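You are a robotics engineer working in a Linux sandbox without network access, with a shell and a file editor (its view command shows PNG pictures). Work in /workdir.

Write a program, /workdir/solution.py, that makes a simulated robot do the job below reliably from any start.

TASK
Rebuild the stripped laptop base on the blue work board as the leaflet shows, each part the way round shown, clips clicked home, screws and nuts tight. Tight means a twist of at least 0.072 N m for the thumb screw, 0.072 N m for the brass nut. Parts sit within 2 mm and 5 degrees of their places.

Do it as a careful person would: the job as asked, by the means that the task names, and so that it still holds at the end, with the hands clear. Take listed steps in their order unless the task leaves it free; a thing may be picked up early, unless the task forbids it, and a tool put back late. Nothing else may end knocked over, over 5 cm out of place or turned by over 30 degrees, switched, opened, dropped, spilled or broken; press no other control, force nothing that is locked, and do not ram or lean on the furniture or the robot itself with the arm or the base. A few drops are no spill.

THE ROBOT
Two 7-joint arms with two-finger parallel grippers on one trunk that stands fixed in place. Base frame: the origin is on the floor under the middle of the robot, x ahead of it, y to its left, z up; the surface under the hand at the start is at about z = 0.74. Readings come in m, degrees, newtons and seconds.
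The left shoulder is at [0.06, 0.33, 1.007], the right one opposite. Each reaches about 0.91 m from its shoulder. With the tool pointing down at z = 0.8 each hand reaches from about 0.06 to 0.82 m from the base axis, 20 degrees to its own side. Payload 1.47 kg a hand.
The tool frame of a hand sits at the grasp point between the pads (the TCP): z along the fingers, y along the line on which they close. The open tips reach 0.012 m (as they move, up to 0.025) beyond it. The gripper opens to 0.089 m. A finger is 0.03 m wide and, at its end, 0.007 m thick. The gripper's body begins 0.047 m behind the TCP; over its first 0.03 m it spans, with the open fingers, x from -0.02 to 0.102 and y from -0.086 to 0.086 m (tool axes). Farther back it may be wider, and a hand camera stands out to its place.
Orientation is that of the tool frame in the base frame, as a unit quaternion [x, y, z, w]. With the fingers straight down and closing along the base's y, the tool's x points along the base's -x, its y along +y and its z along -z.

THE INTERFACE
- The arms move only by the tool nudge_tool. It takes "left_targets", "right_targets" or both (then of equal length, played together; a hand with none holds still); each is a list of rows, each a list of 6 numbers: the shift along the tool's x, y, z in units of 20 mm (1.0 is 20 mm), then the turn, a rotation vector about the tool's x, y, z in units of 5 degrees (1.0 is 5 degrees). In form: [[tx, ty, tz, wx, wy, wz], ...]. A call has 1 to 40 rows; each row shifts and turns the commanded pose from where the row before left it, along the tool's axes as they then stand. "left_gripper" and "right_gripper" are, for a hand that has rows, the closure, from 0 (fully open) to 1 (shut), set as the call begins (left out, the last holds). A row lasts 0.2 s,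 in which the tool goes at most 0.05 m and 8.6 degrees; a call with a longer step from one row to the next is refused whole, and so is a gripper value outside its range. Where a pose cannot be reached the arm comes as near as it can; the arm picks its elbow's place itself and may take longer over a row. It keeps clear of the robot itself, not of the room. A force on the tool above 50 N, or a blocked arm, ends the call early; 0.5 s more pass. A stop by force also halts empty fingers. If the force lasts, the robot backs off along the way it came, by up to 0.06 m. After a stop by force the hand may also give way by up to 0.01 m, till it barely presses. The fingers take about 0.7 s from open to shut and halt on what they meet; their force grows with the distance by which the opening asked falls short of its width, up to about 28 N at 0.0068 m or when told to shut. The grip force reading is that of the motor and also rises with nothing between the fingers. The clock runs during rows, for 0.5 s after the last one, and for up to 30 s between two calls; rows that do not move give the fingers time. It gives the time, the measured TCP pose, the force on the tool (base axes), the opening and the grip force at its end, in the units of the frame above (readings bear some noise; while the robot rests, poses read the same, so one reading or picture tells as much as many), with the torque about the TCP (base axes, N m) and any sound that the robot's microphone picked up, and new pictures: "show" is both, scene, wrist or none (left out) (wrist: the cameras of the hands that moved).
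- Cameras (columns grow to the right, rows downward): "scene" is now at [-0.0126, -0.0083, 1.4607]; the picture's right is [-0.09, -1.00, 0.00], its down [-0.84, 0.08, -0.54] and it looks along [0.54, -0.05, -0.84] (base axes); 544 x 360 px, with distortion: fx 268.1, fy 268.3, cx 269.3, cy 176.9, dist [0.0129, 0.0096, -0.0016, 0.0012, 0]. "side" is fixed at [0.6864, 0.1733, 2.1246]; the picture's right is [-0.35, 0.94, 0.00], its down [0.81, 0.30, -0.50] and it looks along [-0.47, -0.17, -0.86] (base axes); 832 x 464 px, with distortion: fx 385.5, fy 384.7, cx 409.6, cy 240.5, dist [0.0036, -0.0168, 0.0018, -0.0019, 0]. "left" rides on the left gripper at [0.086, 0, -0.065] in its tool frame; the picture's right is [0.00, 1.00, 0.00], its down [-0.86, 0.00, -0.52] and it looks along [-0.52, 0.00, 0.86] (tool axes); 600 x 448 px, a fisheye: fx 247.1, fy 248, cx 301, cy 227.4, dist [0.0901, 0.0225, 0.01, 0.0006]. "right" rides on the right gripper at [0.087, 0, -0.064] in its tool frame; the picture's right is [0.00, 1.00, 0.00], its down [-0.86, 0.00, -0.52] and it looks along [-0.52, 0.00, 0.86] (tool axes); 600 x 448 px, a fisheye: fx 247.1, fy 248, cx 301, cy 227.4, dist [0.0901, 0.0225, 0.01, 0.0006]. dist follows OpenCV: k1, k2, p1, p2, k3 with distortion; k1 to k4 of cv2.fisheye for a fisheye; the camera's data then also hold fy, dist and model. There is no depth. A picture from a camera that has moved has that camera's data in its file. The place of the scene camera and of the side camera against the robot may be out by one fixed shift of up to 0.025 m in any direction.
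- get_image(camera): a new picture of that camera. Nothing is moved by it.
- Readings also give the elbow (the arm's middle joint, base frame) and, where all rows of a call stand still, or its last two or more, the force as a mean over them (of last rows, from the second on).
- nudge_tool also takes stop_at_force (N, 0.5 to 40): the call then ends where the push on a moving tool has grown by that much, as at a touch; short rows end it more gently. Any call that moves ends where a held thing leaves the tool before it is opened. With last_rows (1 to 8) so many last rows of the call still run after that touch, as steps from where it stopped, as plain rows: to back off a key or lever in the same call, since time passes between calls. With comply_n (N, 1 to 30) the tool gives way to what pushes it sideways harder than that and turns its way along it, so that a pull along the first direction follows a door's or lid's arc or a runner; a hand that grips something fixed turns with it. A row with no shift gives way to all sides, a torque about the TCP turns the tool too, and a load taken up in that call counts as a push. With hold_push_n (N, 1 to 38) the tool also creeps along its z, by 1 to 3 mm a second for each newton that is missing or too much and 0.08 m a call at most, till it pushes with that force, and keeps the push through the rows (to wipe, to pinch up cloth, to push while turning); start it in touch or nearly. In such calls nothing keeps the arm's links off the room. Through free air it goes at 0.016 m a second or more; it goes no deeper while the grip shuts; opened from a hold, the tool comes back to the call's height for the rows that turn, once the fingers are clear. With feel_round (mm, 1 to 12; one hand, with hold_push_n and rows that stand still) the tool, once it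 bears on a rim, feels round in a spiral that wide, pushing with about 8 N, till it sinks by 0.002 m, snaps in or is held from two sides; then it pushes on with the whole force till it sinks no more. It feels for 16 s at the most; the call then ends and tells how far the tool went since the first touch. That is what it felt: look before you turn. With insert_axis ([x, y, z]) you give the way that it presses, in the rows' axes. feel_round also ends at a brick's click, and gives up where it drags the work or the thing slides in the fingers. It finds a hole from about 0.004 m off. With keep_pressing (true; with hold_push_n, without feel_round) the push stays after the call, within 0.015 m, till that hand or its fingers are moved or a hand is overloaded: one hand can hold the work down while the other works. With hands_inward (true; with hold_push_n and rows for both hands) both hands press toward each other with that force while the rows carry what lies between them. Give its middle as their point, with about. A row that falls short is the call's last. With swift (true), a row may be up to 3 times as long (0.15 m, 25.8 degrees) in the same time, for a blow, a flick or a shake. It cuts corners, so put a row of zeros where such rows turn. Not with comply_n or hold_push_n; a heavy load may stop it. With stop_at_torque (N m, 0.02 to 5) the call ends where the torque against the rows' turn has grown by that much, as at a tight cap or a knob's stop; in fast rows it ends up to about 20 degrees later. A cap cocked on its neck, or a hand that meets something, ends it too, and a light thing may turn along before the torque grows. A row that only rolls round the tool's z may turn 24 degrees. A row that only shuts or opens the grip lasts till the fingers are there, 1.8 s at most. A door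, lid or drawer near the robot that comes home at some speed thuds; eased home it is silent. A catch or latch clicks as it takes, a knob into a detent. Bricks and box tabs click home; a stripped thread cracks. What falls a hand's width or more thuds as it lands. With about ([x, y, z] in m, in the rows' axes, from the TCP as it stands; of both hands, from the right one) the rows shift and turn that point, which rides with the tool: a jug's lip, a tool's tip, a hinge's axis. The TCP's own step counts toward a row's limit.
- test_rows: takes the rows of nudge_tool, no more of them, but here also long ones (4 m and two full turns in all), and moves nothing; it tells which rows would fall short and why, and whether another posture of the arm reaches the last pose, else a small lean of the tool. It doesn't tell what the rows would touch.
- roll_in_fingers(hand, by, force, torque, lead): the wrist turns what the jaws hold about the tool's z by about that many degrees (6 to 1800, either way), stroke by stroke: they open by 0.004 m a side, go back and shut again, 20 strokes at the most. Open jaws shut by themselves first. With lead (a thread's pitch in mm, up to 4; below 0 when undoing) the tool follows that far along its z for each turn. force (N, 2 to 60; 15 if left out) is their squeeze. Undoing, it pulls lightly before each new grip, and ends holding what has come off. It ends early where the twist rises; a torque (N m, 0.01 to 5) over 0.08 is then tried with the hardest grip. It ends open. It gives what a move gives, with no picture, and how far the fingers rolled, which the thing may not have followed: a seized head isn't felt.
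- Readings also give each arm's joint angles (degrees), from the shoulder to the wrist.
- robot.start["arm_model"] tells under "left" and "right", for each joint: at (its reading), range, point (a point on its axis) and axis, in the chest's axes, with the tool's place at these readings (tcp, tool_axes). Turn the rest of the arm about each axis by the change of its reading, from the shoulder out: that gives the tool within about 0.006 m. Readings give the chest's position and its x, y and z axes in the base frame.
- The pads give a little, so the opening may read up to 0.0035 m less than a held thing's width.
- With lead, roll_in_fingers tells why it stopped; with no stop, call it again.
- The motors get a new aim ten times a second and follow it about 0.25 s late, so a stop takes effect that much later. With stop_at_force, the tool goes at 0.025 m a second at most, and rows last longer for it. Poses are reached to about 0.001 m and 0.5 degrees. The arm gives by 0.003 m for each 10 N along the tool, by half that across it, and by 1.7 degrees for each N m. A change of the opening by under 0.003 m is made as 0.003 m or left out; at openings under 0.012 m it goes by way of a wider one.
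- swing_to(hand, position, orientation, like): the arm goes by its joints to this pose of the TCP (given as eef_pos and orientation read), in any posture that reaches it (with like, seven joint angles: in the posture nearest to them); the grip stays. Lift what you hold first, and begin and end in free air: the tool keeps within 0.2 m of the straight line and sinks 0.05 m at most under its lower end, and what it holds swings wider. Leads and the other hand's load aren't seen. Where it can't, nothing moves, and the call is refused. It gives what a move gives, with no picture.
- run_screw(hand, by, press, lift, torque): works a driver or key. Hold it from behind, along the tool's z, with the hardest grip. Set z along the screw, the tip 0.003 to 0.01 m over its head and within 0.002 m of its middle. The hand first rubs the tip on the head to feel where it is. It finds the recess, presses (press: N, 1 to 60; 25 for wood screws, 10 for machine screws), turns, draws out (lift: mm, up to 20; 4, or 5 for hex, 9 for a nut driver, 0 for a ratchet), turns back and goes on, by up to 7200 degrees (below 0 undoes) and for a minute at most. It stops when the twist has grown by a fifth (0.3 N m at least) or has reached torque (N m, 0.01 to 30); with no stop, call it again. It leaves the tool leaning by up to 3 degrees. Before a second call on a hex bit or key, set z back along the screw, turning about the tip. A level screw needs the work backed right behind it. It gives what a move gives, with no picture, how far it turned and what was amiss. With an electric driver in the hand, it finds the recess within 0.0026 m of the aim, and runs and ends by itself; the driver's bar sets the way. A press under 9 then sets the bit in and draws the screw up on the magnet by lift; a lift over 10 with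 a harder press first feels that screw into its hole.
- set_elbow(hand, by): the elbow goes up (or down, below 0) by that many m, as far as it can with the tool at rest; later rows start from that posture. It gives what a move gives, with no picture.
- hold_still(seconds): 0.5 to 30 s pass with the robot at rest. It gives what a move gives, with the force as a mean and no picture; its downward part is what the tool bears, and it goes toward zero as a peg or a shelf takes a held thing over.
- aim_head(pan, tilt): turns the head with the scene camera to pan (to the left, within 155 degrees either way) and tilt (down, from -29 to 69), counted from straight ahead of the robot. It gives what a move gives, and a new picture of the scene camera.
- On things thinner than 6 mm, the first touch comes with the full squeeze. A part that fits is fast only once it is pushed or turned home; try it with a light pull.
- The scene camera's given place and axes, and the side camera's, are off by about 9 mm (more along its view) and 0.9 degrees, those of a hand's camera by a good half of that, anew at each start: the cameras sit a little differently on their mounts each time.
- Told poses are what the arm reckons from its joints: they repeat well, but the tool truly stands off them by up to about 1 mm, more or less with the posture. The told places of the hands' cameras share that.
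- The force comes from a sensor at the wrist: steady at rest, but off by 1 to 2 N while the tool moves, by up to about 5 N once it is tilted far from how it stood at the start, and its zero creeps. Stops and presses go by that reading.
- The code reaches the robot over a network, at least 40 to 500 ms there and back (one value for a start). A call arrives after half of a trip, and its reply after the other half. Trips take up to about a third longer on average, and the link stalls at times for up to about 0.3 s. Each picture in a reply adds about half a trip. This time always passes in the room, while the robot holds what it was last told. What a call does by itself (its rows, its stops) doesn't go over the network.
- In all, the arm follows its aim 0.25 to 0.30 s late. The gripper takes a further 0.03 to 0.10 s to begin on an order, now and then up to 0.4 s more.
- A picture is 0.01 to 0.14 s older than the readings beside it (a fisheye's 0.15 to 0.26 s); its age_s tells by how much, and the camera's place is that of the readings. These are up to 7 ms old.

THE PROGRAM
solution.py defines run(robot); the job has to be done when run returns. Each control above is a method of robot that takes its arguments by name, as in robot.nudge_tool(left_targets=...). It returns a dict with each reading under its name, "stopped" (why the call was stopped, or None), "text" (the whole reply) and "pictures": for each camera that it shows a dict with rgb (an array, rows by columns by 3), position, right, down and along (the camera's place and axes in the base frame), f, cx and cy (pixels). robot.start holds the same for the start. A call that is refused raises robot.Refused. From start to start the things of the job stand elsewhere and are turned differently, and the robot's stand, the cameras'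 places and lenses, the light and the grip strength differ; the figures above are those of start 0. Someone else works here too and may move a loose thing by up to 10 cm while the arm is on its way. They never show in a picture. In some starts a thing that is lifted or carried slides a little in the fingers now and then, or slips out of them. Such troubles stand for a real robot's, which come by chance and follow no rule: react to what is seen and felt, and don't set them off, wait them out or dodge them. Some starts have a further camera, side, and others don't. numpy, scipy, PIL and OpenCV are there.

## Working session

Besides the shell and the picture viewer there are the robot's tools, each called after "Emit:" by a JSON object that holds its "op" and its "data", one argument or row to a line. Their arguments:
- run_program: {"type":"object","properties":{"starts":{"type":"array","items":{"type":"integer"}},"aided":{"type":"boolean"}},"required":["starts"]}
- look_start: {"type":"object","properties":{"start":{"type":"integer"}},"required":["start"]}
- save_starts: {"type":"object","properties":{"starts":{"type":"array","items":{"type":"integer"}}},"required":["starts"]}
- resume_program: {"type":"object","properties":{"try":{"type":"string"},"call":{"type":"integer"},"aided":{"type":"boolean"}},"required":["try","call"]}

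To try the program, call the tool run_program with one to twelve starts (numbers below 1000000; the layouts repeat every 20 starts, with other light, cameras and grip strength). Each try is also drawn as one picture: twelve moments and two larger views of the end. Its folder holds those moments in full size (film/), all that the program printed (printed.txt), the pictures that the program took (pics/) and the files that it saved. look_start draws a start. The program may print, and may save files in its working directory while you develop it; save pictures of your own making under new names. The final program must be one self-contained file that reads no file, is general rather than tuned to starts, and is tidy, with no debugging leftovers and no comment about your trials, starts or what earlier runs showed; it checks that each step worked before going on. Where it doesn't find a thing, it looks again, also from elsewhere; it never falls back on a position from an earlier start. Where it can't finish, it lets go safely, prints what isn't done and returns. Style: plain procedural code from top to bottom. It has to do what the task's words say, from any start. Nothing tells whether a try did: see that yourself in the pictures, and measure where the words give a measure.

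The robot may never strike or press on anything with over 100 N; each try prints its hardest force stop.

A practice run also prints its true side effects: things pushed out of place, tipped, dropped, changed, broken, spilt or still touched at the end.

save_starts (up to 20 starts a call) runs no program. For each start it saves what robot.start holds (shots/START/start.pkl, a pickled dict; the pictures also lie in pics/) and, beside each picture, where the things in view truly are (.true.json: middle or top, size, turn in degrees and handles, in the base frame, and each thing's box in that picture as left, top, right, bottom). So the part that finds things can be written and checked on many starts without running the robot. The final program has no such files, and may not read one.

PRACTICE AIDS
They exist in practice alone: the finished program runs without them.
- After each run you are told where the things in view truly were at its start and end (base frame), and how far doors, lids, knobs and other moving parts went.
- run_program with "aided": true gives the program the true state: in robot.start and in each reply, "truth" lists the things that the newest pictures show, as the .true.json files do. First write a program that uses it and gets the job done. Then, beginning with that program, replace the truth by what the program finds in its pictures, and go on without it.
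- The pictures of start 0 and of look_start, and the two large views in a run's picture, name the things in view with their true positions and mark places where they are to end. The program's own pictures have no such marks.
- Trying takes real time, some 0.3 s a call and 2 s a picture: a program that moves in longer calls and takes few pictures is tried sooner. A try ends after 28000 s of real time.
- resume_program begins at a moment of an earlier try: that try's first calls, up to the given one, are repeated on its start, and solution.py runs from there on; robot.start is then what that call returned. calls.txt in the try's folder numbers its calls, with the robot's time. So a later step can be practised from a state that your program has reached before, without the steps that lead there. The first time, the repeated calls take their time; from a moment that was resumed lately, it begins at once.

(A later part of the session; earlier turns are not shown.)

```bash
cd /workdir/dev; cat p7_plan.py; cat p1_geom.py
```

```text
# ---------------------------------------------------------------- what goes where, and how it is held

# The leaflet's steps: each part, what it is fitted to, and its place there.
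STEPS = [
    ("fan", "base", (68, -104, 1.5)),
    ("speaker", "base", (-90, 100, 0)),
    ("speaker", "base", (-90, -100, 0)),
    ("drive", "base", (-22, 80, 0.8)),
    ("switch card", "base", (35, 85, 4.7)),
    ("port card", "base", (-25, 134, 4.7)),
    ("jack", "base", (36.3, 138.5, 0)),
    ("mainboard", "base", (-18, -58, 7)),
    ("screw", "mainboard", (-46, 80, 1.6)),
    ("screw", "mainboard", (46, -8, 1.6)),
    ("processor", "mainboard", (10, -34, 4.6)),
    ("heat sink", "mainboard", (10, -34, 9)),
    ("nut", "mainboard", (10, -6, 10.6)),
    ("nut", "mainboard", (10, -62, 10.6)),
    ("memory", "mainboard", (24, 38, 4.6)),
    ("memory", "mainboard", (-28, 38, 4.6)),
    ("cell", "mainboard", (-32, -59, 3.6)),
    ("radio card", "mainboard", (-34, -26, 4.6)),
    ("battery", "base", (76, 34, 0)),
]

# How a part is lowered: the height of its guides or pegs over the seat, the force that ends the way down,
# and the greatest height over the seat at which it is let go.
ENTRIES = {
    "fan": (10, 9, 1.5), "speaker": (9, 7, 1.5), "drive": (5, 9, 2.6), "switch card": (6, 7, 1.5), "port card": (6, 7, 1.5),
    "jack": (4.5, 9, 3), "mainboard": (8, 7, 1.8), "screw": (6, 4, 3.2), "processor": (6, 4, 7), "heat sink": (14, 5, 2.6),
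    "nut": (7.5, 4, 4.2), "memory": (3, 6, 1.8), "cell": (4.5, 4, 5), "radio card": (3.5, 4, 3.5), "battery": (7, 9, 2.6),
}

# Grips in the part's frame, the best first: x, y and height of the fingertips, bearing of the closing line, width.
GRIPS = {
    "fan": [(0, 0, 6, 90, 56)],
    "speaker": [(0, y, z, 0, 16) for z in (5.5, 8.5) for y in (0, 7, -7)] + [(0, 0, 9.7, 90, 48)],
    "drive": [(0, 0, 2.5, 90, 54), (0, 0, 4.5, 90, 54)],
    "switch card": [(0, 0, 3.2, 0, 14)],
    "port card": [(0, 4, 2.8, 90, 14)],
    "jack": [(-6, 0, 6, 90, 16), (0, -9, 7.8, 0, 14), (-10, 0, 6, 90, 16)],
    "mainboard": [(10, -34, 9.2, 90, 59)],
    "screw": [(0, 0, 6, 0, 12.3)],
    "processor": [(0, 0, -1, 0, 35)],
    "heat sink": [(1.5, 0, 2.6, 90, 5.8), (66, -47, -3.5, 90, 10.3)],
    "nut": [(0, 0, 4, 0, 12.4)],
    "memory": [(0, y, 0.3, 0, 30) for y in (0, 8, -8)],
    "cell": [(0, 3, -0.3, 0, 20)],
    "radio card": [(0, 0, -0.3, 90, 30)],
    "battery": [(0, y, 9, 0, 48) for y in (0, 15, -15)],
}

# The turns about its upright axis with which a part fits equally well, with room for the fingers.
TURNS = {"speaker": (0, 180), "switch card": (0, 180), "screw": range(0, 360, 30), "nut": range(0, 360, 30)}

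# Where the fingertips press a part home: bearing of the closing line, gap, and height of the part's top.
# The drive is pressed at its edges only.
PRESSES = {
    "fan": (90, 38, 10), "drive": (90, 46, 8), "jack": (0, 0, 13), "processor": (0, 0, 2.7), "memory": (90, 20, 4.2),
    "cell": (90, 0, 3.2), "radio card": (0, 0, 2.9), "battery": (90, 60, 18), "speaker": (90, 30, 13),
}

CLIPPED = ("fan", "drive", "jack", "memory", "cell", "radio card", "battery")

THREADED = ("screw", "nut")

# Parts that are held too lightly to be rubbed about on their seats.
LIGHTLY_HELD = ("processor", "cell", "radio card")

# How far above the board each part is likely to lie, on its pad.
RESTS = {"mainboard": 14, "memory": 8, "port card": 8, "switch card": 8, "processor": 8, "radio card": 8, "cell": 8}

# In a hand-over, how far a thing's top stands out of the one hand, and how much of that the other takes.
OFFERED, TAKEN = 5.0, 3.8


def on_board(x, y, z):
    return carry(world["board"]["pose"], [x, y, z])


def host_of(step):
    return next(thing for thing in built() if thing["name"] == step[1])


def seat_of(step):
    return host_of(step)["pose"] @ shift(*step[2])


def all_but(thing):
    return [other for other in world["things"] if other is not thing]


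def finger_points(width, gap, margin):
    """Points on the space that the fingertips sweep as they close from a gap to a width, and on the gripper's body."""
    xs = np.linspace(-15 - margin, 15 + margin, 13)
    ys = np.linspace(width / 2 + 1, gap / 2 + 7 + margin, 6)
    tip = tip_length(width)
    points = [(x, y, tip) for x in xs for y in ys] + [(x, y, tip - back) for x in xs[[0, -1]] for y in ys for back in (5, 10, 20, 30)]
    return np.array([(x, side * y, z) for x, y, z in points + [(102, 30, -45), (0, 86, -45)] for side in (1, -1)])


def crowding(tool, width, gap, obstacles):
    """A cost for fingers that would come down on or close to something."""
    cost = 0.0
    for margin, weight in ((0.5, 30), (2.5, 2)):
        points = carry(tool, finger_points(width, gap, margin))
        depths = heights_under(points, obstacles) + 0.2 - points[:, 2]
        cost += weight * (np.clip(depths.max(), 0, 1) + np.mean(np.clip(depths, 0, 4)))
    return cost


def strain(hand, tool):
    """A cost for a pose at or beyond the limits of an arm, or with the camera near the leaflet."""
    distance = from_shoulder(hand, tool[:3, 3] - 150 * tool[:3, 2] * [1, 1, 0])[0]
    beyond = carry(inverse(world["board"]["pose"]) @ tool, [110, 0, -65])[0] - 200
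    twist = abs(wrist_angle(hand, tool) - 180)
    return (2 * max(distance - REACH, 0) + 0.02 * max(distance - 600, 0) + 0.04 * max(230 - distance, 0)
            + 5 * max(twist - 168, 0) + 0.06 * max(twist - 140, 0) + max(beyond, 0))


def effort(hand, tool):
    return strain(hand, tool) + abs(wrist_angle(hand, tool) - present_wrist_angle(hand)) / 90


def grip_pose(grip, flip):
    """The tool's pose in the frame of the part that it holds."""
    x, y, tip, bearing, width = grip
    return shift(x, y, tip + tip_length(width - 1)) @ turn("z", bearing + 90 + flip) @ DOWN


def best_turn(name, hand, seat, held, wrist):
    """The cost and the turn of the best way for a hand to bring a part on to its seat."""
    ends = {angle: seat @ turn("z", angle) @ held for angle in TURNS.get(name, (0,))}
    return min((strain(hand, end) + abs(wrist_angle(hand, end) - wrist) / 90, angle) for angle, end in ends.items())


def upright_plans(thing, seat, hand):
    """Ways to take a thing from above: to put it on its seat, or else to move it to where it is better had."""
    name = thing["name"]
    spins = range(0, 360, 30) if name in ROUND else [0]
    for angle, (rank, grip), flip in itertools.product(spins, enumerate(GRIPS[name]), (0, 180)):
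        pose, held = thing["pose"] @ turn("z", angle), grip_pose(grip, flip)
        cost = best_turn(name, hand, seat, held, wrist_angle(hand, pose @ held))[0]
        yield {"pose": pose, "held": held, "width": grip[4], "purpose": "put" if cost < 25 else "move", "cost": min(cost, 25) + 0.6 * rank}


def sidelong_plans(thing):
    """Ways to take a thing by two opposite sides as it lies: just to move it or, if fallen, with its top free for the other hand."""
    name, pose = thing["name"], thing["pose"]
    down = -laid_flat(name, pose)[2, :3]
    on_end = abs(down[2]) > 0.5
    for angle in range(0, 360, 30 if on_end and name in ROUND else 90):
        axes = frame([0, 0, 0], down, [1, 0, 0] if on_end else [0, 0, -1]) @ turn("z", angle)
        corners = corners_of(SHAPES[name], inverse(axes))
        bottom, height = corners[:, 2].max(), np.ptp(corners[:, 2])
        for rise in (-1, 0.3, 2.2, OFFERED - 0.8, 8.5):
            held_corners = corners[corners[:, 2] < bottom - rise - 1.1]
            if rise > height * (0.45 if name in ROUND else 0.65) or len(held_corners) == 0:
                continue
            low, high = held_corners[:, 1].min(), held_corners[:, 1].max()
            face = held_corners[np.abs(held_corners[:, 1] - (low + high) / 2) > (high - low) / 2 - 0.5, 0]
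            places = [((face.min() + face.max()) / 2 + along, "move", 27 + 0.15 * abs(along))
                      for along in (0, 6, -6, 10, -10, 12, -12, 15, -15) if abs(along) < 11.5 + np.ptp(face) / 2]
            if down[2] > 0.5 and rise == OFFERED - 0.8:
                places.append((places[0][0], "hand over", 0))
            elif not on_end and angle == 0:
                places.append((corners[:, 0].min() + OFFERED + 15, "hand over", 0))
            for x, purpose, cost in places if high - low < FULL_GAP - 4 else ():
                held = axes @ shift(x, (low + high) / 2, bottom - rise - tip_length(high - low - 1))
                yield {"pose": pose, "held": held, "width": high - low, "purpose": purpose, "cost": cost + abs(rise - min(2.2, height - 4)) / 3}


def plan_grasp(thing, seat, hands):
    """The best way to take a thing, with room for the fingers, and not one that has just failed."""
    sidelong = [] if thing["name"] in ("heat sink", "mainboard") else list(sidelong_plans(thing))
    ground = heights_under(middle_of(thing["name"], thing["pose"])[None], [])[0]
    plans, best = [], None
    for hand in hands:
        for plan in sidelong + (list(upright_plans(thing, seat, hand)) if tilt_of(thing["pose"]) < 45 else []):
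            tool = plan["pose"] @ plan["held"]
            sunk = np.clip(ground - carry(tool, [0, 0, tip_length(plan["width"])])[2], 0, 2)
            tool = shift(0, 0, max(sunk - 0.3, 0)) @ tool
            plans.append({**plan, "hand": hand, "tool": tool, "held": inverse(plan["pose"]) @ tool, "grounded": sunk > 0,
                          "cost": plan["cost"] + effort(hand, tool)})
    obstacles = [other for other in all_but(thing) if math.dist(other["pose"][:2, 3], thing["pose"][:2, 3]) < 300]
    for plan in sorted(plans, key=lambda plan: plan["cost"])[:400]:
        for play_room, extra in ((9, 0), (6, 0.7), (3.5, 2.5)):
            gap = min(plan["width"] + play_room, FULL_GAP)
            cost = plan["cost"] + extra + sum(5 + 5 * (gap > failed_gap - 0.5) for failed, failed_gap in thing["failed"] if close(plan["tool"], failed, 2.5, 20))
            if best is None or cost < best["cost"]:
                cost += crowding(shift(0, 0, 0.8 * plan["grounded"]) @ plan["tool"], plan["width"], gap, obstacles)
                if best is None or cost < best["cost"]:
                    best = {**plan, "cost": cost, "gap": gap}
    return best


def free_place(thing, hand, seat):
    """A point on the board with room round it for a thing and the fingers, within reach of both hands and near a seat."""
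    hulls = [cv2.convexHull(corners_of(solids_of(other), other["pose"])[:, :2].astype(np.float32)) for other in all_but(thing)]
    needed = 35 + max(solid["radius"] + np.linalg.norm(solid["middle"][:2]) for solid in SHAPES[thing["name"]])

    def cost(point):
        room = min(-cv2.pointPolygonTest(hull, tuple(point[:2]), True) for hull in hulls)
        strains = [strain(h, upright(h, point, 180)) for h in HANDS]
        return max(needed - room, 0) + strains[HANDS.index(hand)] + min(sum(strains), 15) + 0.03 * math.dist(point, seat[:3, 3])

    return min((on_board(x, y, -3) for x in range(-165, 91, 15) for y in range(-390, 400, 15)), key=cost)


"""Rebuilds the stripped laptop base, part by part, in the order of the leaflet."""
import itertools
import math
import re

import cv2
import numpy as np
from scipy.optimize import least_squares
from scipy.spatial.transform import Rotation

# Lengths are in mm and angles in degrees; metres appear only in the talk with the robot.
# A pose is a 4 x 4 matrix. A part's own frame has its origin under the part's middle and
# the axes that the laptop base has when the part is fitted: x to the back, y to the left.


# ---------------------------------------------------------------- poses and cameras

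def shift(x=0.0, y=0.0, z=0.0):
    pose = np.eye(4)
    pose[:3, 3] = x, y, z
    return pose


def spin(vector):
    pose = np.eye(4)
    pose[:3, :3] = Rotation.from_rotvec(vector, degrees=True).as_matrix()
    return pose


def turn(axis, angle):
    return spin(np.eye(3)["xyz".index(axis)] * angle)


def inverse(pose):
    return np.linalg.inv(pose)


def carry(pose, points):
    return np.asarray(points, float) @ pose[:3, :3].T + pose[:3, 3]


def unit(vectors):
    return vectors / (np.linalg.norm(vectors, axis=-1, keepdims=True) + 1e-12)


def rotation_of(pose):
    return Rotation.from_matrix(pose[:3, :3]).as_rotvec(degrees=True)


def yaw_of(pose):
    return math.degrees(math.atan2(pose[1, 0] - pose[0, 1], pose[0, 0] + pose[1, 1]))


def tilt_of(pose):
    return math.degrees(math.acos(np.clip(pose[2, 2], -1, 1)))


def close(first, second, distance, angle):
    off = inverse(first) @ second
    return np.linalg.norm(off[:3, 3]) <= distance and np.linalg.norm(rotation_of(off)) <= angle


def frame(origin, z, x):
    """A pose with its z along a direction and its x as near as can be to another."""
    pose = shift(*origin)
    y = unit(np.cross(z, x))
    pose[:3, :3] = np.array([np.cross(y, unit(z)), y, unit(z)]).T
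    return pose


def wrap(angle, period=360.0):
    return (angle + period / 2) % period - period / 2


def project(view, points):
    """Pixels at which a view shows points that are given in the robot's frame."""
    q = (np.asarray(points, float) - view["pose"][:3, 3]) @ view["pose"][:3, :3]
    k = view["dist"]
    if view["model"] == "fisheye":
        radius = np.hypot(q[..., 0], q[..., 1]) + 1e-9
        angle = np.arctan2(radius, q[..., 2])
        a2 = angle * angle
        scale = angle * (1 + a2 * (k[0] + a2 * (k[1] + a2 * (k[2] + a2 * k[3])))) / radius
    else:
        depth = np.maximum(q[..., 2], 1e-3)
        r2 = np.minimum((q[..., 0] ** 2 + q[..., 1] ** 2) / depth ** 2, 4.0)
        scale = (1 + r2 * (k[0] + r2 * k[1])) / depth
    return np.stack([q[..., 0] * scale * view["f"] + view["cx"], q[..., 1] * scale * view["fy"] + view["cy"]], -1)


def sample(image, pixels):
    pixels = pixels.astype(np.float32)
    return cv2.remap(image, pixels[..., 0], pixels[..., 1], cv2.INTER_LINEAR, borderMode=cv2.BORDER_REPLICATE)
```

```bash
cd /workdir/dev; cat p5_look.py; cat p6_calib.py
```

```text
# ---------------------------------------------------------------- looking for things

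def lines_of_sight(view):
    """The direction in which each pixel looks, in the camera's axes."""
    angles = np.radians(np.arange(0, 88 if view["model"] == "fisheye" else 60, 0.25))
    ahead = np.c_[np.sin(angles), 0 * angles, np.cos(angles)]
    radii = (project({**view, "pose": np.eye(4)}, ahead)[:, 0] - view["cx"]) / view["f"]
    rows, columns = np.indices(view["picture"].shape[:2])
    x, y = (columns - view["cx"]) / view["f"], (rows - view["cy"]) / view["fy"]
    radius = np.hypot(x, y) + 1e-9
    angle = np.interp(radius, radii, angles)
    return np.dstack([x / radius * np.sin(angle), y / radius * np.sin(angle), np.cos(angle)]).astype(np.float32)


def colour_density(tones, colours):
    table = COLOUR_TABLE[colours]
    return density(tones, table[..., :3], table[..., 3:])


def ground_density(tones):
    """How usual each pixel's tones are for bare board or table, going by the pixels round it."""
    coarse = cv2.medianBlur(np.clip(tones[::4, ::4] * 64 + 128.5, 0, 255).astype(np.uint8), 13)
    coarse = (coarse.astype(np.float32) - 128) / 64
    grounds = [COLOUR_NAMES.index(c) for c in ("board", "table")]
    likes = [np.clip(2.5 * likeness(coarse, c) - 0.5, 0, 1).astype(np.float32) for c in grounds]
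    total = np.ones(tones.shape[:2], np.float32)
    for ground, like in zip(grounds, likes):
        weight = cv2.GaussianBlur(like, (0, 0), 1.5)
        local = cv2.GaussianBlur(coarse * like[..., None], (0, 0), 1.5) / (weight[..., None] + 1e-6)
        local, weight, other = (cv2.resize(image, tones.shape[1::-1]) for image in (local, weight, 1 - np.maximum(*likes)))
        lit = density(tones, local, np.float32([0.08, 0.05, 0.03]))
        shaded = density(tones, local - np.float32([0.2, 0, 0]), np.float32([0.16, 0.06, 0.03]))
        total += np.minimum(4 * weight, 1) * (0.7 * lit + 0.2 * shaded) + 0.4 * other * colour_density(tones, ground)
    return total


def make_view(camera, picture):
    view = {key: picture[key] for key in ("f", "fy", "cx", "cy", "dist", "model")}
    view.update(camera=camera, pose=shift(*1000 * np.array(picture["position"])), blockers=[], picture=picture["rgb"].astype(np.float32))
    view["pose"][:3, :3] = np.array([picture["right"], picture["down"], picture["along"]]).T
    view["tones"] = tones_of(view["picture"])
    if camera in HANDS:
        view["tool"] = tool_pose(camera)
        view["pose"] = view["tool"] @ world["mounts"].setdefault(camera, inverse(view["tool"]) @ view["pose"])
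        view["blockers"] = [(fingers(gap_of(camera), 0.6), view["tool"])]
    if camera not in world["rays"]:
        world["rays"][camera] = lines_of_sight(view)
    return view


def look(camera):
    return make_view(camera, ask("get_image", camera=camera)["pictures"][camera])


def level_of_board():
    return world["board"]["pose"][2, 3] - 3


def heights_under(points, things):
    """The top of the table, the board or whichever of these things stands under each point."""
    tops = np.full(len(points), level_of_board() - 8)
    eye = points.mean(0) + [0, 0, 1e5]
    for thing in [world["board"], *things]:
        back = inverse(thing["pose"])
        shares = cast(solids_of(thing), carry(back, eye), carry(back, points))[1]
        hit = np.isfinite(shares)
        tops[hit] = np.maximum(tops[hit], eye[2] + shares[hit] * (points[hit, 2] - eye[2]))
    return tops


def built():
    return [thing for thing in world["things"] if thing.get("fitted")]


def clearance(name, pose, margin=0):
    """How far a thing at this pose is over the ground, with its outline widened by a margin."""
    corners = corners_of(SHAPES[name], pose)
    outward = unit((corners - middle_of(name, pose)) * [1, 1, 0])
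    return (corners[:, 2] - heights_under(corners + margin * outward, built())).min()


def unrest(name, pose):
    """How far a thing at this pose would float over the ground, or be sunk into it."""
    return max(-clearance(name, pose, -2), clearance(name, pose, 2), 0)


def board_before(name, pose):
    """The board as a blocker, if a thing reaches down behind its edge."""
    low = name in SMALL and corners_of(SHAPES[name], pose)[:, 2].min() < level_of_board() - 4
    return [(SHAPES["board"], shift(0, 0, -0.5) @ world["board"]["pose"])] if low else []


def covered(solids, pose, view, step=1, blockers=()):
    """The rows and columns of the pixels that a shape covers, with its colours and distances there."""
    height, width = view["tones"].shape[:2]
    pixels = project(view, corners_of(solids, pose))
    margin = 2 + 0.1 * np.ptp(pixels, axis=0).max()
    low = np.maximum(pixels.min(0) - margin, 0).astype(int) // step * step
    high = np.maximum(np.minimum(pixels.max(0) + margin, [width, height]).astype(int), low)
    rows, columns = (grid.ravel() for grid in np.mgrid[low[1]:high[1]:step, low[0]:high[0]:step])
    camera = inverse(pose) @ view["pose"]
    colours, distances = cast(solids, camera[:3, 3], carry(camera, world["rays"][view["camera"]][rows, columns]))
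    hit = np.isfinite(distances)
    for others, place in blockers:
        camera = inverse(place) @ view["pose"]
        hit &= distances < cast(others, camera[:3, 3], carry(camera, world["rays"][view["camera"]][rows, columns]))[1]
    return rows[hit], columns[hit], colours[hit], distances[hit]


def usual_of(view):
    """For each pixel, how well it is explained without a further thing; 0 where the view shows nothing of use."""
    if "usual" not in view:
        view["usual"] = ground_density(view["tones"])
        rays = world["rays"][view["camera"]][::4, ::4]
        seen = in_sight(view, carry(view["pose"], 400 * rays.reshape(-1, 3))).reshape(rays.shape[:2])
        view["usual"] *= cv2.resize(seen.astype(np.uint8), view["usual"].shape[::-1], interpolation=cv2.INTER_NEAREST)
    return view["usual"]


def explain(things, view, sure):
    """Marks known things in a view, so that they are not taken for others. The surer, the less may lie on them."""
    usual = usual_of(view)
    nearest, shown = np.full(usual.shape, np.inf), np.full(usual.shape, -1)
    for thing in things:
        rows, columns, colours, distances = covered(solids_of(thing), thing["pose"], view, 2)
        front = distances < nearest[rows, columns]
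        nearest[rows[front], columns[front]], shown[rows[front], columns[front]] = distances[front], colours[front]
    usual[(cv2.dilate(np.uint8(shown >= 0), np.ones((2, 2))) > 0) & (usual > 0)] = sure
    for colour in np.unique(shown[shown >= 0]):
        mask = (cv2.dilate(np.uint8(shown == colour), np.ones((5, 5))) > 0) & (usual > 0)
        usual[mask] = np.maximum(usual[mask], colour_density(view["tones"][mask], colour) + sure)


def evidence(view, rows, columns, colours):
    """How much better these pixels suit the given colours than what is expected there anyway."""
    usual = usual_of(view)[rows, columns]
    return np.clip(np.log((colour_density(view["tones"][rows, columns], colours) + 0.3) / (usual + 1e-3)), -3, 3) * (usual > 0)


def pixels_at(view, points):
    height, width = view["tones"].shape[:2]
    pixels = np.rint(project(view, points)).astype(int)
    return np.clip(pixels[..., 1], 0, height - 1), np.clip(pixels[..., 0], 0, width - 1)


def stencil(name, lie):
    """A lying thing seen from above: points with their colours and weights. Those round its rim weigh against it."""
    solids = SHAPES[name]
    corners = corners_of(solids, lie)
    lie = shift(*-middle_of(name, lie)[:2], -corners[:, 2].min()) @ lie
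    low, high = corners_of(solids, lie).min(0), corners_of(solids, lie).max(0)
    step = math.sqrt(np.prod(high[:2] - low[:2]) / {"heat sink": 500, "base": 400}.get(name, 40 + 1.2 * max(high - low)))
    x, y = np.meshgrid(*[np.arange(-2.5 * step, h - l + 3 * step, step) + l for l, h in zip(low[:2], high[:2])])
    floor, eye = np.c_[x.ravel(), y.ravel(), 0 * x.ravel()], np.array([0, 0, 5000.0])
    colours, shares = cast(solids, carry(inverse(lie), eye), carry(inverse(lie), floor))
    inside = np.isfinite(shares)
    away = cv2.distanceTransform((~inside).reshape(x.shape).astype(np.uint8), cv2.DIST_L2, 3).ravel()
    rim = (away > 1.5) & (away < 2.5) if step < 3 else (away > 0) & (away < 1.5)
    floor[:, 2] = np.where(inside, 5000 * (1 - shares), high[2] / 2)
    counts = np.bincount(colours[inside])
    weights = counts[colours[inside]] ** -0.4
    return {"lie": lie, "points": np.r_[floor[inside], floor[rim]], "size": np.sort(high[:2] - low[:2]),
            "colours": np.r_[colours[inside], np.full(rim.sum(), counts.argmax())],
            "weights": np.r_[weights / weights.sum(), np.full(rim.sum(), -1.4 / rim.sum())]}


def rate_places(pattern, places, view, level):
    """How well a stencil suits a view at each place, given as x, y and yaw."""
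    cos, sin = np.cos(np.radians(places[:, 2:])), np.sin(np.radians(places[:, 2:]))
    x, y, z = pattern["points"].T
    points = np.stack([places[:, :1] + cos * x - sin * y, places[:, 1:2] + sin * x + cos * y, level + z + 0 * cos], -1)
    marks = evidence(view, *pixels_at(view, points), pattern["colours"])
    return np.where(pattern["weights"] < 0, np.maximum(marks, 0), marks) @ pattern["weights"]


def view_costs(views, points):
    """For each view and point, a figure that is low where the point is seen from near and from above."""
    costs = []
    for view in views:
        lines = view["pose"][:3, 3] - points
        seen = usual_of(view)[pixels_at(view, points)] > 0
        for dx, dy in ((15, 15), (15, -15), (-15, 15), (-15, -15)):
            seen = seen * (1 - 0.2 * (usual_of(view)[pixels_at(view, points + [dx, dy, 0])] == 0))
        costs.append(np.sum(lines ** 2, 1) / np.maximum(lines[:, 2], 1) / (seen + 1e-6))
    return np.array(costs)


def best_apart(name, rated_places, size, count, variety):
    """The best-rated places, each a rating, a place and a view: up to variety of them, turned differently, at any one spot."""
    chosen = []
    for item in sorted(rated_places, key=lambda item: -item[0]):
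        near = [place for _, place, _ in chosen if math.dist(place[:2], item[1][:2]) < 5 + 0.55 * size]
        if len(chosen) < count and len(near) < variety and all(abs(wrap(place[2] - item[1][2], PERIODS.get(name, 360))) > 55 for place in near):
            chosen.append(item)
    return chosen


def candidates(name, views, centre, extent, level, count, variety=2):
    """The likeliest rough poses of a thing that lies at about this level, within an extent of the centre.

    For each way of lying it gives up to count poses, and up to variety of them at any one spot."""
    poses = []
    for lie in LIES.get(name, [np.eye(4)]):
        pattern = stencil(name, lie)
        step = min(max(2.5, pattern["size"][0] / 6), 6 if name == "heat sink" else 30)
        steps = np.array([step, step, min(30, math.degrees(2.2 * step / pattern["size"][1]))])
        x, y = np.meshgrid(*[np.arange(-e, e + step / 2, step) + c for c, e in zip(centre, extent)])
        points = np.c_[x.ravel(), y.ravel(), np.full(x.size, level + 5)]
        costs = view_costs(views, points)
        found, refined = [], []
        for number, view in enumerate(views):
            mine = points[(costs.argmin(0) == number) & (costs.min(0) < 1e4)]
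            spots = mine[:, None] + np.array([(u, v, 0) for u in (-1, 0, 1) for v in (-1, 0, 1)]) * step * 1.2
            marks = np.max([evidence(view, *pixels_at(view, spots), c) for c in set(pattern["colours"])], 0)
            mine = mine[np.mean(marks > -0.3, 1) > 0.4]
            places = np.array([(*point[:2], yaw) for point in mine for yaw in np.arange(0, 360, steps[2])]).reshape(-1, 3)
            if len(places):
                ratings = np.concatenate([rate_places(pattern, places[i:i + 2000], view, level) for i in range(0, len(places), 2000)])
                found += [(ratings[i], places[i], view) for i in np.argsort(-ratings)[:1000] if ratings[i] > -0.6]
        for rating, place, view in best_apart(name, found, pattern["size"][1], 3 * count + 3, variety + 1):
            for share in 0.5 ** np.arange(1, math.log2(step) + 1):
                trials = place + share * steps * (np.indices((5, 5, 3)).reshape(3, -1).T - [2, 2, 1])
                ratings = rate_places(pattern, trials, view, level)
                rating, place = ratings.max(), trials[ratings.argmax()]
            refined.append((rating, place, view))
        for _, place, _ in best_apart(name, refined, pattern["size"][1], count, variety):
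            poses.append(shift(*place[:2], level) @ turn("z", place[2]) @ pattern["lie"])
    return poses


def best_views(name, pose, views, count):
    costs = view_costs(views, middle_of(name, pose)[None])[:, 0]
    return [views[i] for i in np.argsort(costs)[:count] if costs[i] < 2.2 * costs.min()]


def suitability(name, pose, views):
    """How well the colours of the views suit a thing at this pose, less how far its main colour spills over its rim."""
    step = 3 if name in ("base", "mainboard", "battery") else 1
    marks, kinds, spills = [], [], []
    for view in views:
        rows, columns, colours, _ = covered(SHAPES[name], pose, view, step, board_before(name, pose))
        seen = usual_of(view)[rows, columns] > 0
        if seen.sum() > 15:
            mask = np.ones(view["usual"].shape, np.uint8)
            mask[rows, columns] = 0
            away = cv2.distanceTransform(mask, cv2.DIST_L2, 3)
            marks.append(evidence(view, rows[seen], columns[seen], colours[seen]))
            kinds.append(colours[seen])
            spills.append(evidence(view, *np.nonzero((away > 1.5 + step) & (away < 4 + step)), np.bincount(colours).argmax()))
    if not marks:
        return -3.0
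    kinds = np.concatenate(kinds)
    return float(np.average(np.concatenate(marks), weights=np.bincount(kinds)[kinds] ** -0.4) - np.maximum(np.concatenate(spills), 0).mean())


def brightness_round(pose, view, radii, angles, heights):
    """A view's brightness at points round a thing's axis; the angles count from the side toward the camera."""
    eye = carry(inverse(pose), view["pose"][:3, 3])
    angles = math.atan2(eye[1], eye[0]) + np.radians(angles)
    points = np.stack(np.broadcast_arrays(radii * np.cos(angles), radii * np.sin(angles), heights), -1)
    return sample(view["tones"], project(view, carry(pose, points)))[..., 0]


def ribbing(pose, view):
    """How clearly a view shows the ribs on the side of a screw's head, from 0 to 1."""
    grey = brightness_round(pose, view, 6.15, np.linspace(-48, 48, 25), np.linspace(3.2, 8.4, 8)[:, None])
    bends = grey[:, 2:-2] - (grey[:, :-4] + grey[:, 4:]) / 2
    return float(np.clip(np.median(np.abs(bends.mean(0))) / (0.03 + np.median(bends.std(0))) - 0.25, 0, 1))


def shows_collar(pose, views):
    """Whether the slanting views show a dark arc on top of a standing nut: its collar, which belongs underneath."""
    slanting = [view for view in views if unit(carry(inverse(pose), view["pose"][:3, 3]))[2] < 0.88]
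    profiles = [brightness_round(pose, view, np.arange(2.5, 6, 0.5)[:, None], np.arange(-50, 51, 5), 10).mean(1) for view in slanting]
    return bool(profiles) and np.mean([(grey[0] + grey[-1]) / 2 - grey[2:5].min() for grey in profiles]) > 0.11


def rated(name, pose, views, spreads, reaches):
    """Fits a thing to the views and rates the result."""
    pose, agreement = fit(SHAPES[name], pose, views, spreads, reaches, blockers=board_before(name, pose))
    rating = suitability(name, pose, views) + 4 * agreement
    if name in SMALL:
        rating -= 0.2 * np.clip(unrest(name, pose) - 1, 0, 6)
    if name == "screw":
        rating += 2.5 * max(ribbing(pose, view) for view in views) - 1
    return {"name": name, "pose": pose, "rating": rating, "agreement": agreement}


def sighting_of(name, pose, views):
    """Finds how high a thing lies on the first view's line of sight, and fits it from there."""
    eye = views[0]["pose"][:3, 3] - middle_of(name, pose)
    reach = max(3.5, 2.5 * views[0]["f"] / np.linalg.norm(eye))
    spreads = [3, 3, 3, 6, 6, 6] if len(views) > 1 else [3, 3, 1, 3, 3, 6]
    if name in SMALL:
        drop = level_of_board() - corners_of(SHAPES[name], pose)[:, 2].min()
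        lifts = [shift(*eye * rise / eye[2]) @ pose for rise in {round(rise) for rise in (drop, drop - 8, -clearance(name, pose, -2), 0)}]
        pose = max(lifts, key=lambda lifted: suitability(name, lifted, views) - 0.2 * min(unrest(name, lifted), 7))
        spreads[2] /= 3
    elif len(views) > 1:
        lifts = [shift(*eye * rise / eye[2]) @ pose for rise in (0, -8, -4, 4, 8, 14)]
        pose = max(lifts, key=lambda lifted: suitability(name, lifted, views[1:]))
    return rated(name, pose, views, spreads, (reach, reach, 2.5, 1.5))


def find(name, views, centre, extent, level, count=4, variety=2):
    """Sightings of a thing, the best first."""
    poses = candidates(name, views, centre, extent, level, count, variety)
    return sorted((sighting_of(name, pose, best_views(name, pose, views, 3)) for pose in poses), key=rating_of, reverse=True)


def rating_of(sighting):
    return sighting["rating"]


def agreement_with(name, pose, view):
    return fit(SHAPES[name], pose, [view], [0.3] * 6, (1.5,), blockers=board_before(name, pose))[1]


def laid_flat(name, pose):
    """The pose, turned about the thing's middle till the thing lies level."""
    up = pose[2, :3] * ([1, 1, 0] if name in ROUND and abs(pose[2, 2]) < 0.7 else np.abs(pose[2, :3]) == np.abs(pose[2, :3]).max())
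    axis, middle = np.cross(pose[:3, :3] @ unit(up), [0, 0, 1]), middle_of(name, pose)
    return shift(*middle) @ spin(unit(axis) * math.degrees(math.asin(np.linalg.norm(axis)))) @ shift(*-middle) @ pose


def examine(thing, views):
    """The best sighting of a thing at about its last known place, with all the poses that look alike tried out.

    The first view is from above; it alone tells which way a screw points."""
    name, known = thing["name"], thing["pose"]
    judges = views[:1] if name == "screw" else views
    poses = [known] + candidates(name, views[:1], middle_of(name, known)[:2], (14, 14), corners_of(SHAPES[name], known)[:, 2].min(), 2)
    best = max((sighting_of(name, pose, judges) for pose in poses), key=rating_of)
    centre = shift(*SHAPES[name][0]["middle"])
    start = shift(*middle_of(name, best["pose"])) if name in ROUND else best["pose"] @ centre
    others = [sighting_of(name, start @ change @ inverse(centre), judges) for change in LOOKALIKES.get(name, [turn("z", 180)])]
    best = max([best] + others, key=rating_of)
    if len(judges) < len(views):
        best = sighting_of(name, best["pose"], views)
    level = rated(name, laid_flat(name, best["pose"]), views, [2, 2, 2 if len(views) > 1 else 0.5, 0.1, 0.1, 4], (3, 2, 1.5))
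    note("examined", name, len(views), best["rating"], best["agreement"], best["pose"], "level", level["rating"], level["pose"], sorted([round(o["rating"], 1) for o in others])[-3:])
    if level["rating"] > best["rating"] - (1.5 if name == "cell" and unrest(name, level["pose"]) < 1 else 0.3):
        best = level
    if name == "nut" and abs(best["pose"][2, 2]) > 0.7:
        standing = best["pose"] @ UPENDED if best["pose"][2, 2] < 0 else best["pose"]
        best["pose"] = standing @ UPENDED if thing.get("upended") or shows_collar(standing, views) else standing
    if name in ROUND:
        best["pose"] = frame(best["pose"][:3, 3], best["pose"][:3, 2], known[:3, 0] + 0.01 * known[:3, 1])
    return best


# ---------------------------------------------------------------- calibrating the hand cameras

def remounted(view, mount):
    return {**view, "pose": view["tool"] @ mount}


def solve_mount(views, base):
    """How a hand's camera really sits, and where the base lies, from views of the base at several wrist angles."""
    solids, mount, spreads = SHAPES["base"], world["mounts"][views[0]["camera"]], np.array([8, 8, 8, 1, 1, 1, 20, 20, 0.05, 0.1, 0.1, 5])
    marks = np.array([(60, 0, 0), (-60, 0, 0), (0, -120, 0), (0, 60, 0)])

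    def changed(values):
        return mount @ shift(*values[:3]) @ spin(values[3:6]), base @ shift(*values[6:9]) @ spin(values[9:])

    def misses(values):
        trial, pose = changed(values)
        gaps = [carry(view["tool"] @ trial @ from_camera, marks) - carry(pose, marks) for view, from_camera in seen]
        return np.r_[np.ravel(gaps), values / spreads]

    def scene(values):
        trial, pose = changed(values)
        return [(solids, pose, remounted(view, trial), ()) for view in views]

    for _ in range(2):
        seen = []
        for view in (remounted(view, mount) for view in views):
            guesses = [base] + candidates("base", [view], base[:2, 3], (30, 30), base[2, 3] - 3, 1)
            pose, agreement = max((fit(solids, guess, [view], [8, 8, 8, 1.5, 1.5, 2], (16, 8, 4, 2, 1.5)) for guess in guesses), key=lambda f: f[1])
            if agreement > 0.45:
                seen.append((view, inverse(view["pose"]) @ pose))
        mount, base = changed(least_squares(misses, np.zeros(12), loss="soft_l1", f_scale=0.5).x)
    values, agreement = adjust(scene, [3, 3, 3, 1, 1, 1, 3, 3, 0.01, 0.05, 0.05, 1], (3, 2, 1.5), False)
    return (*changed(values), agreement * len(seen) / len(views))
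```

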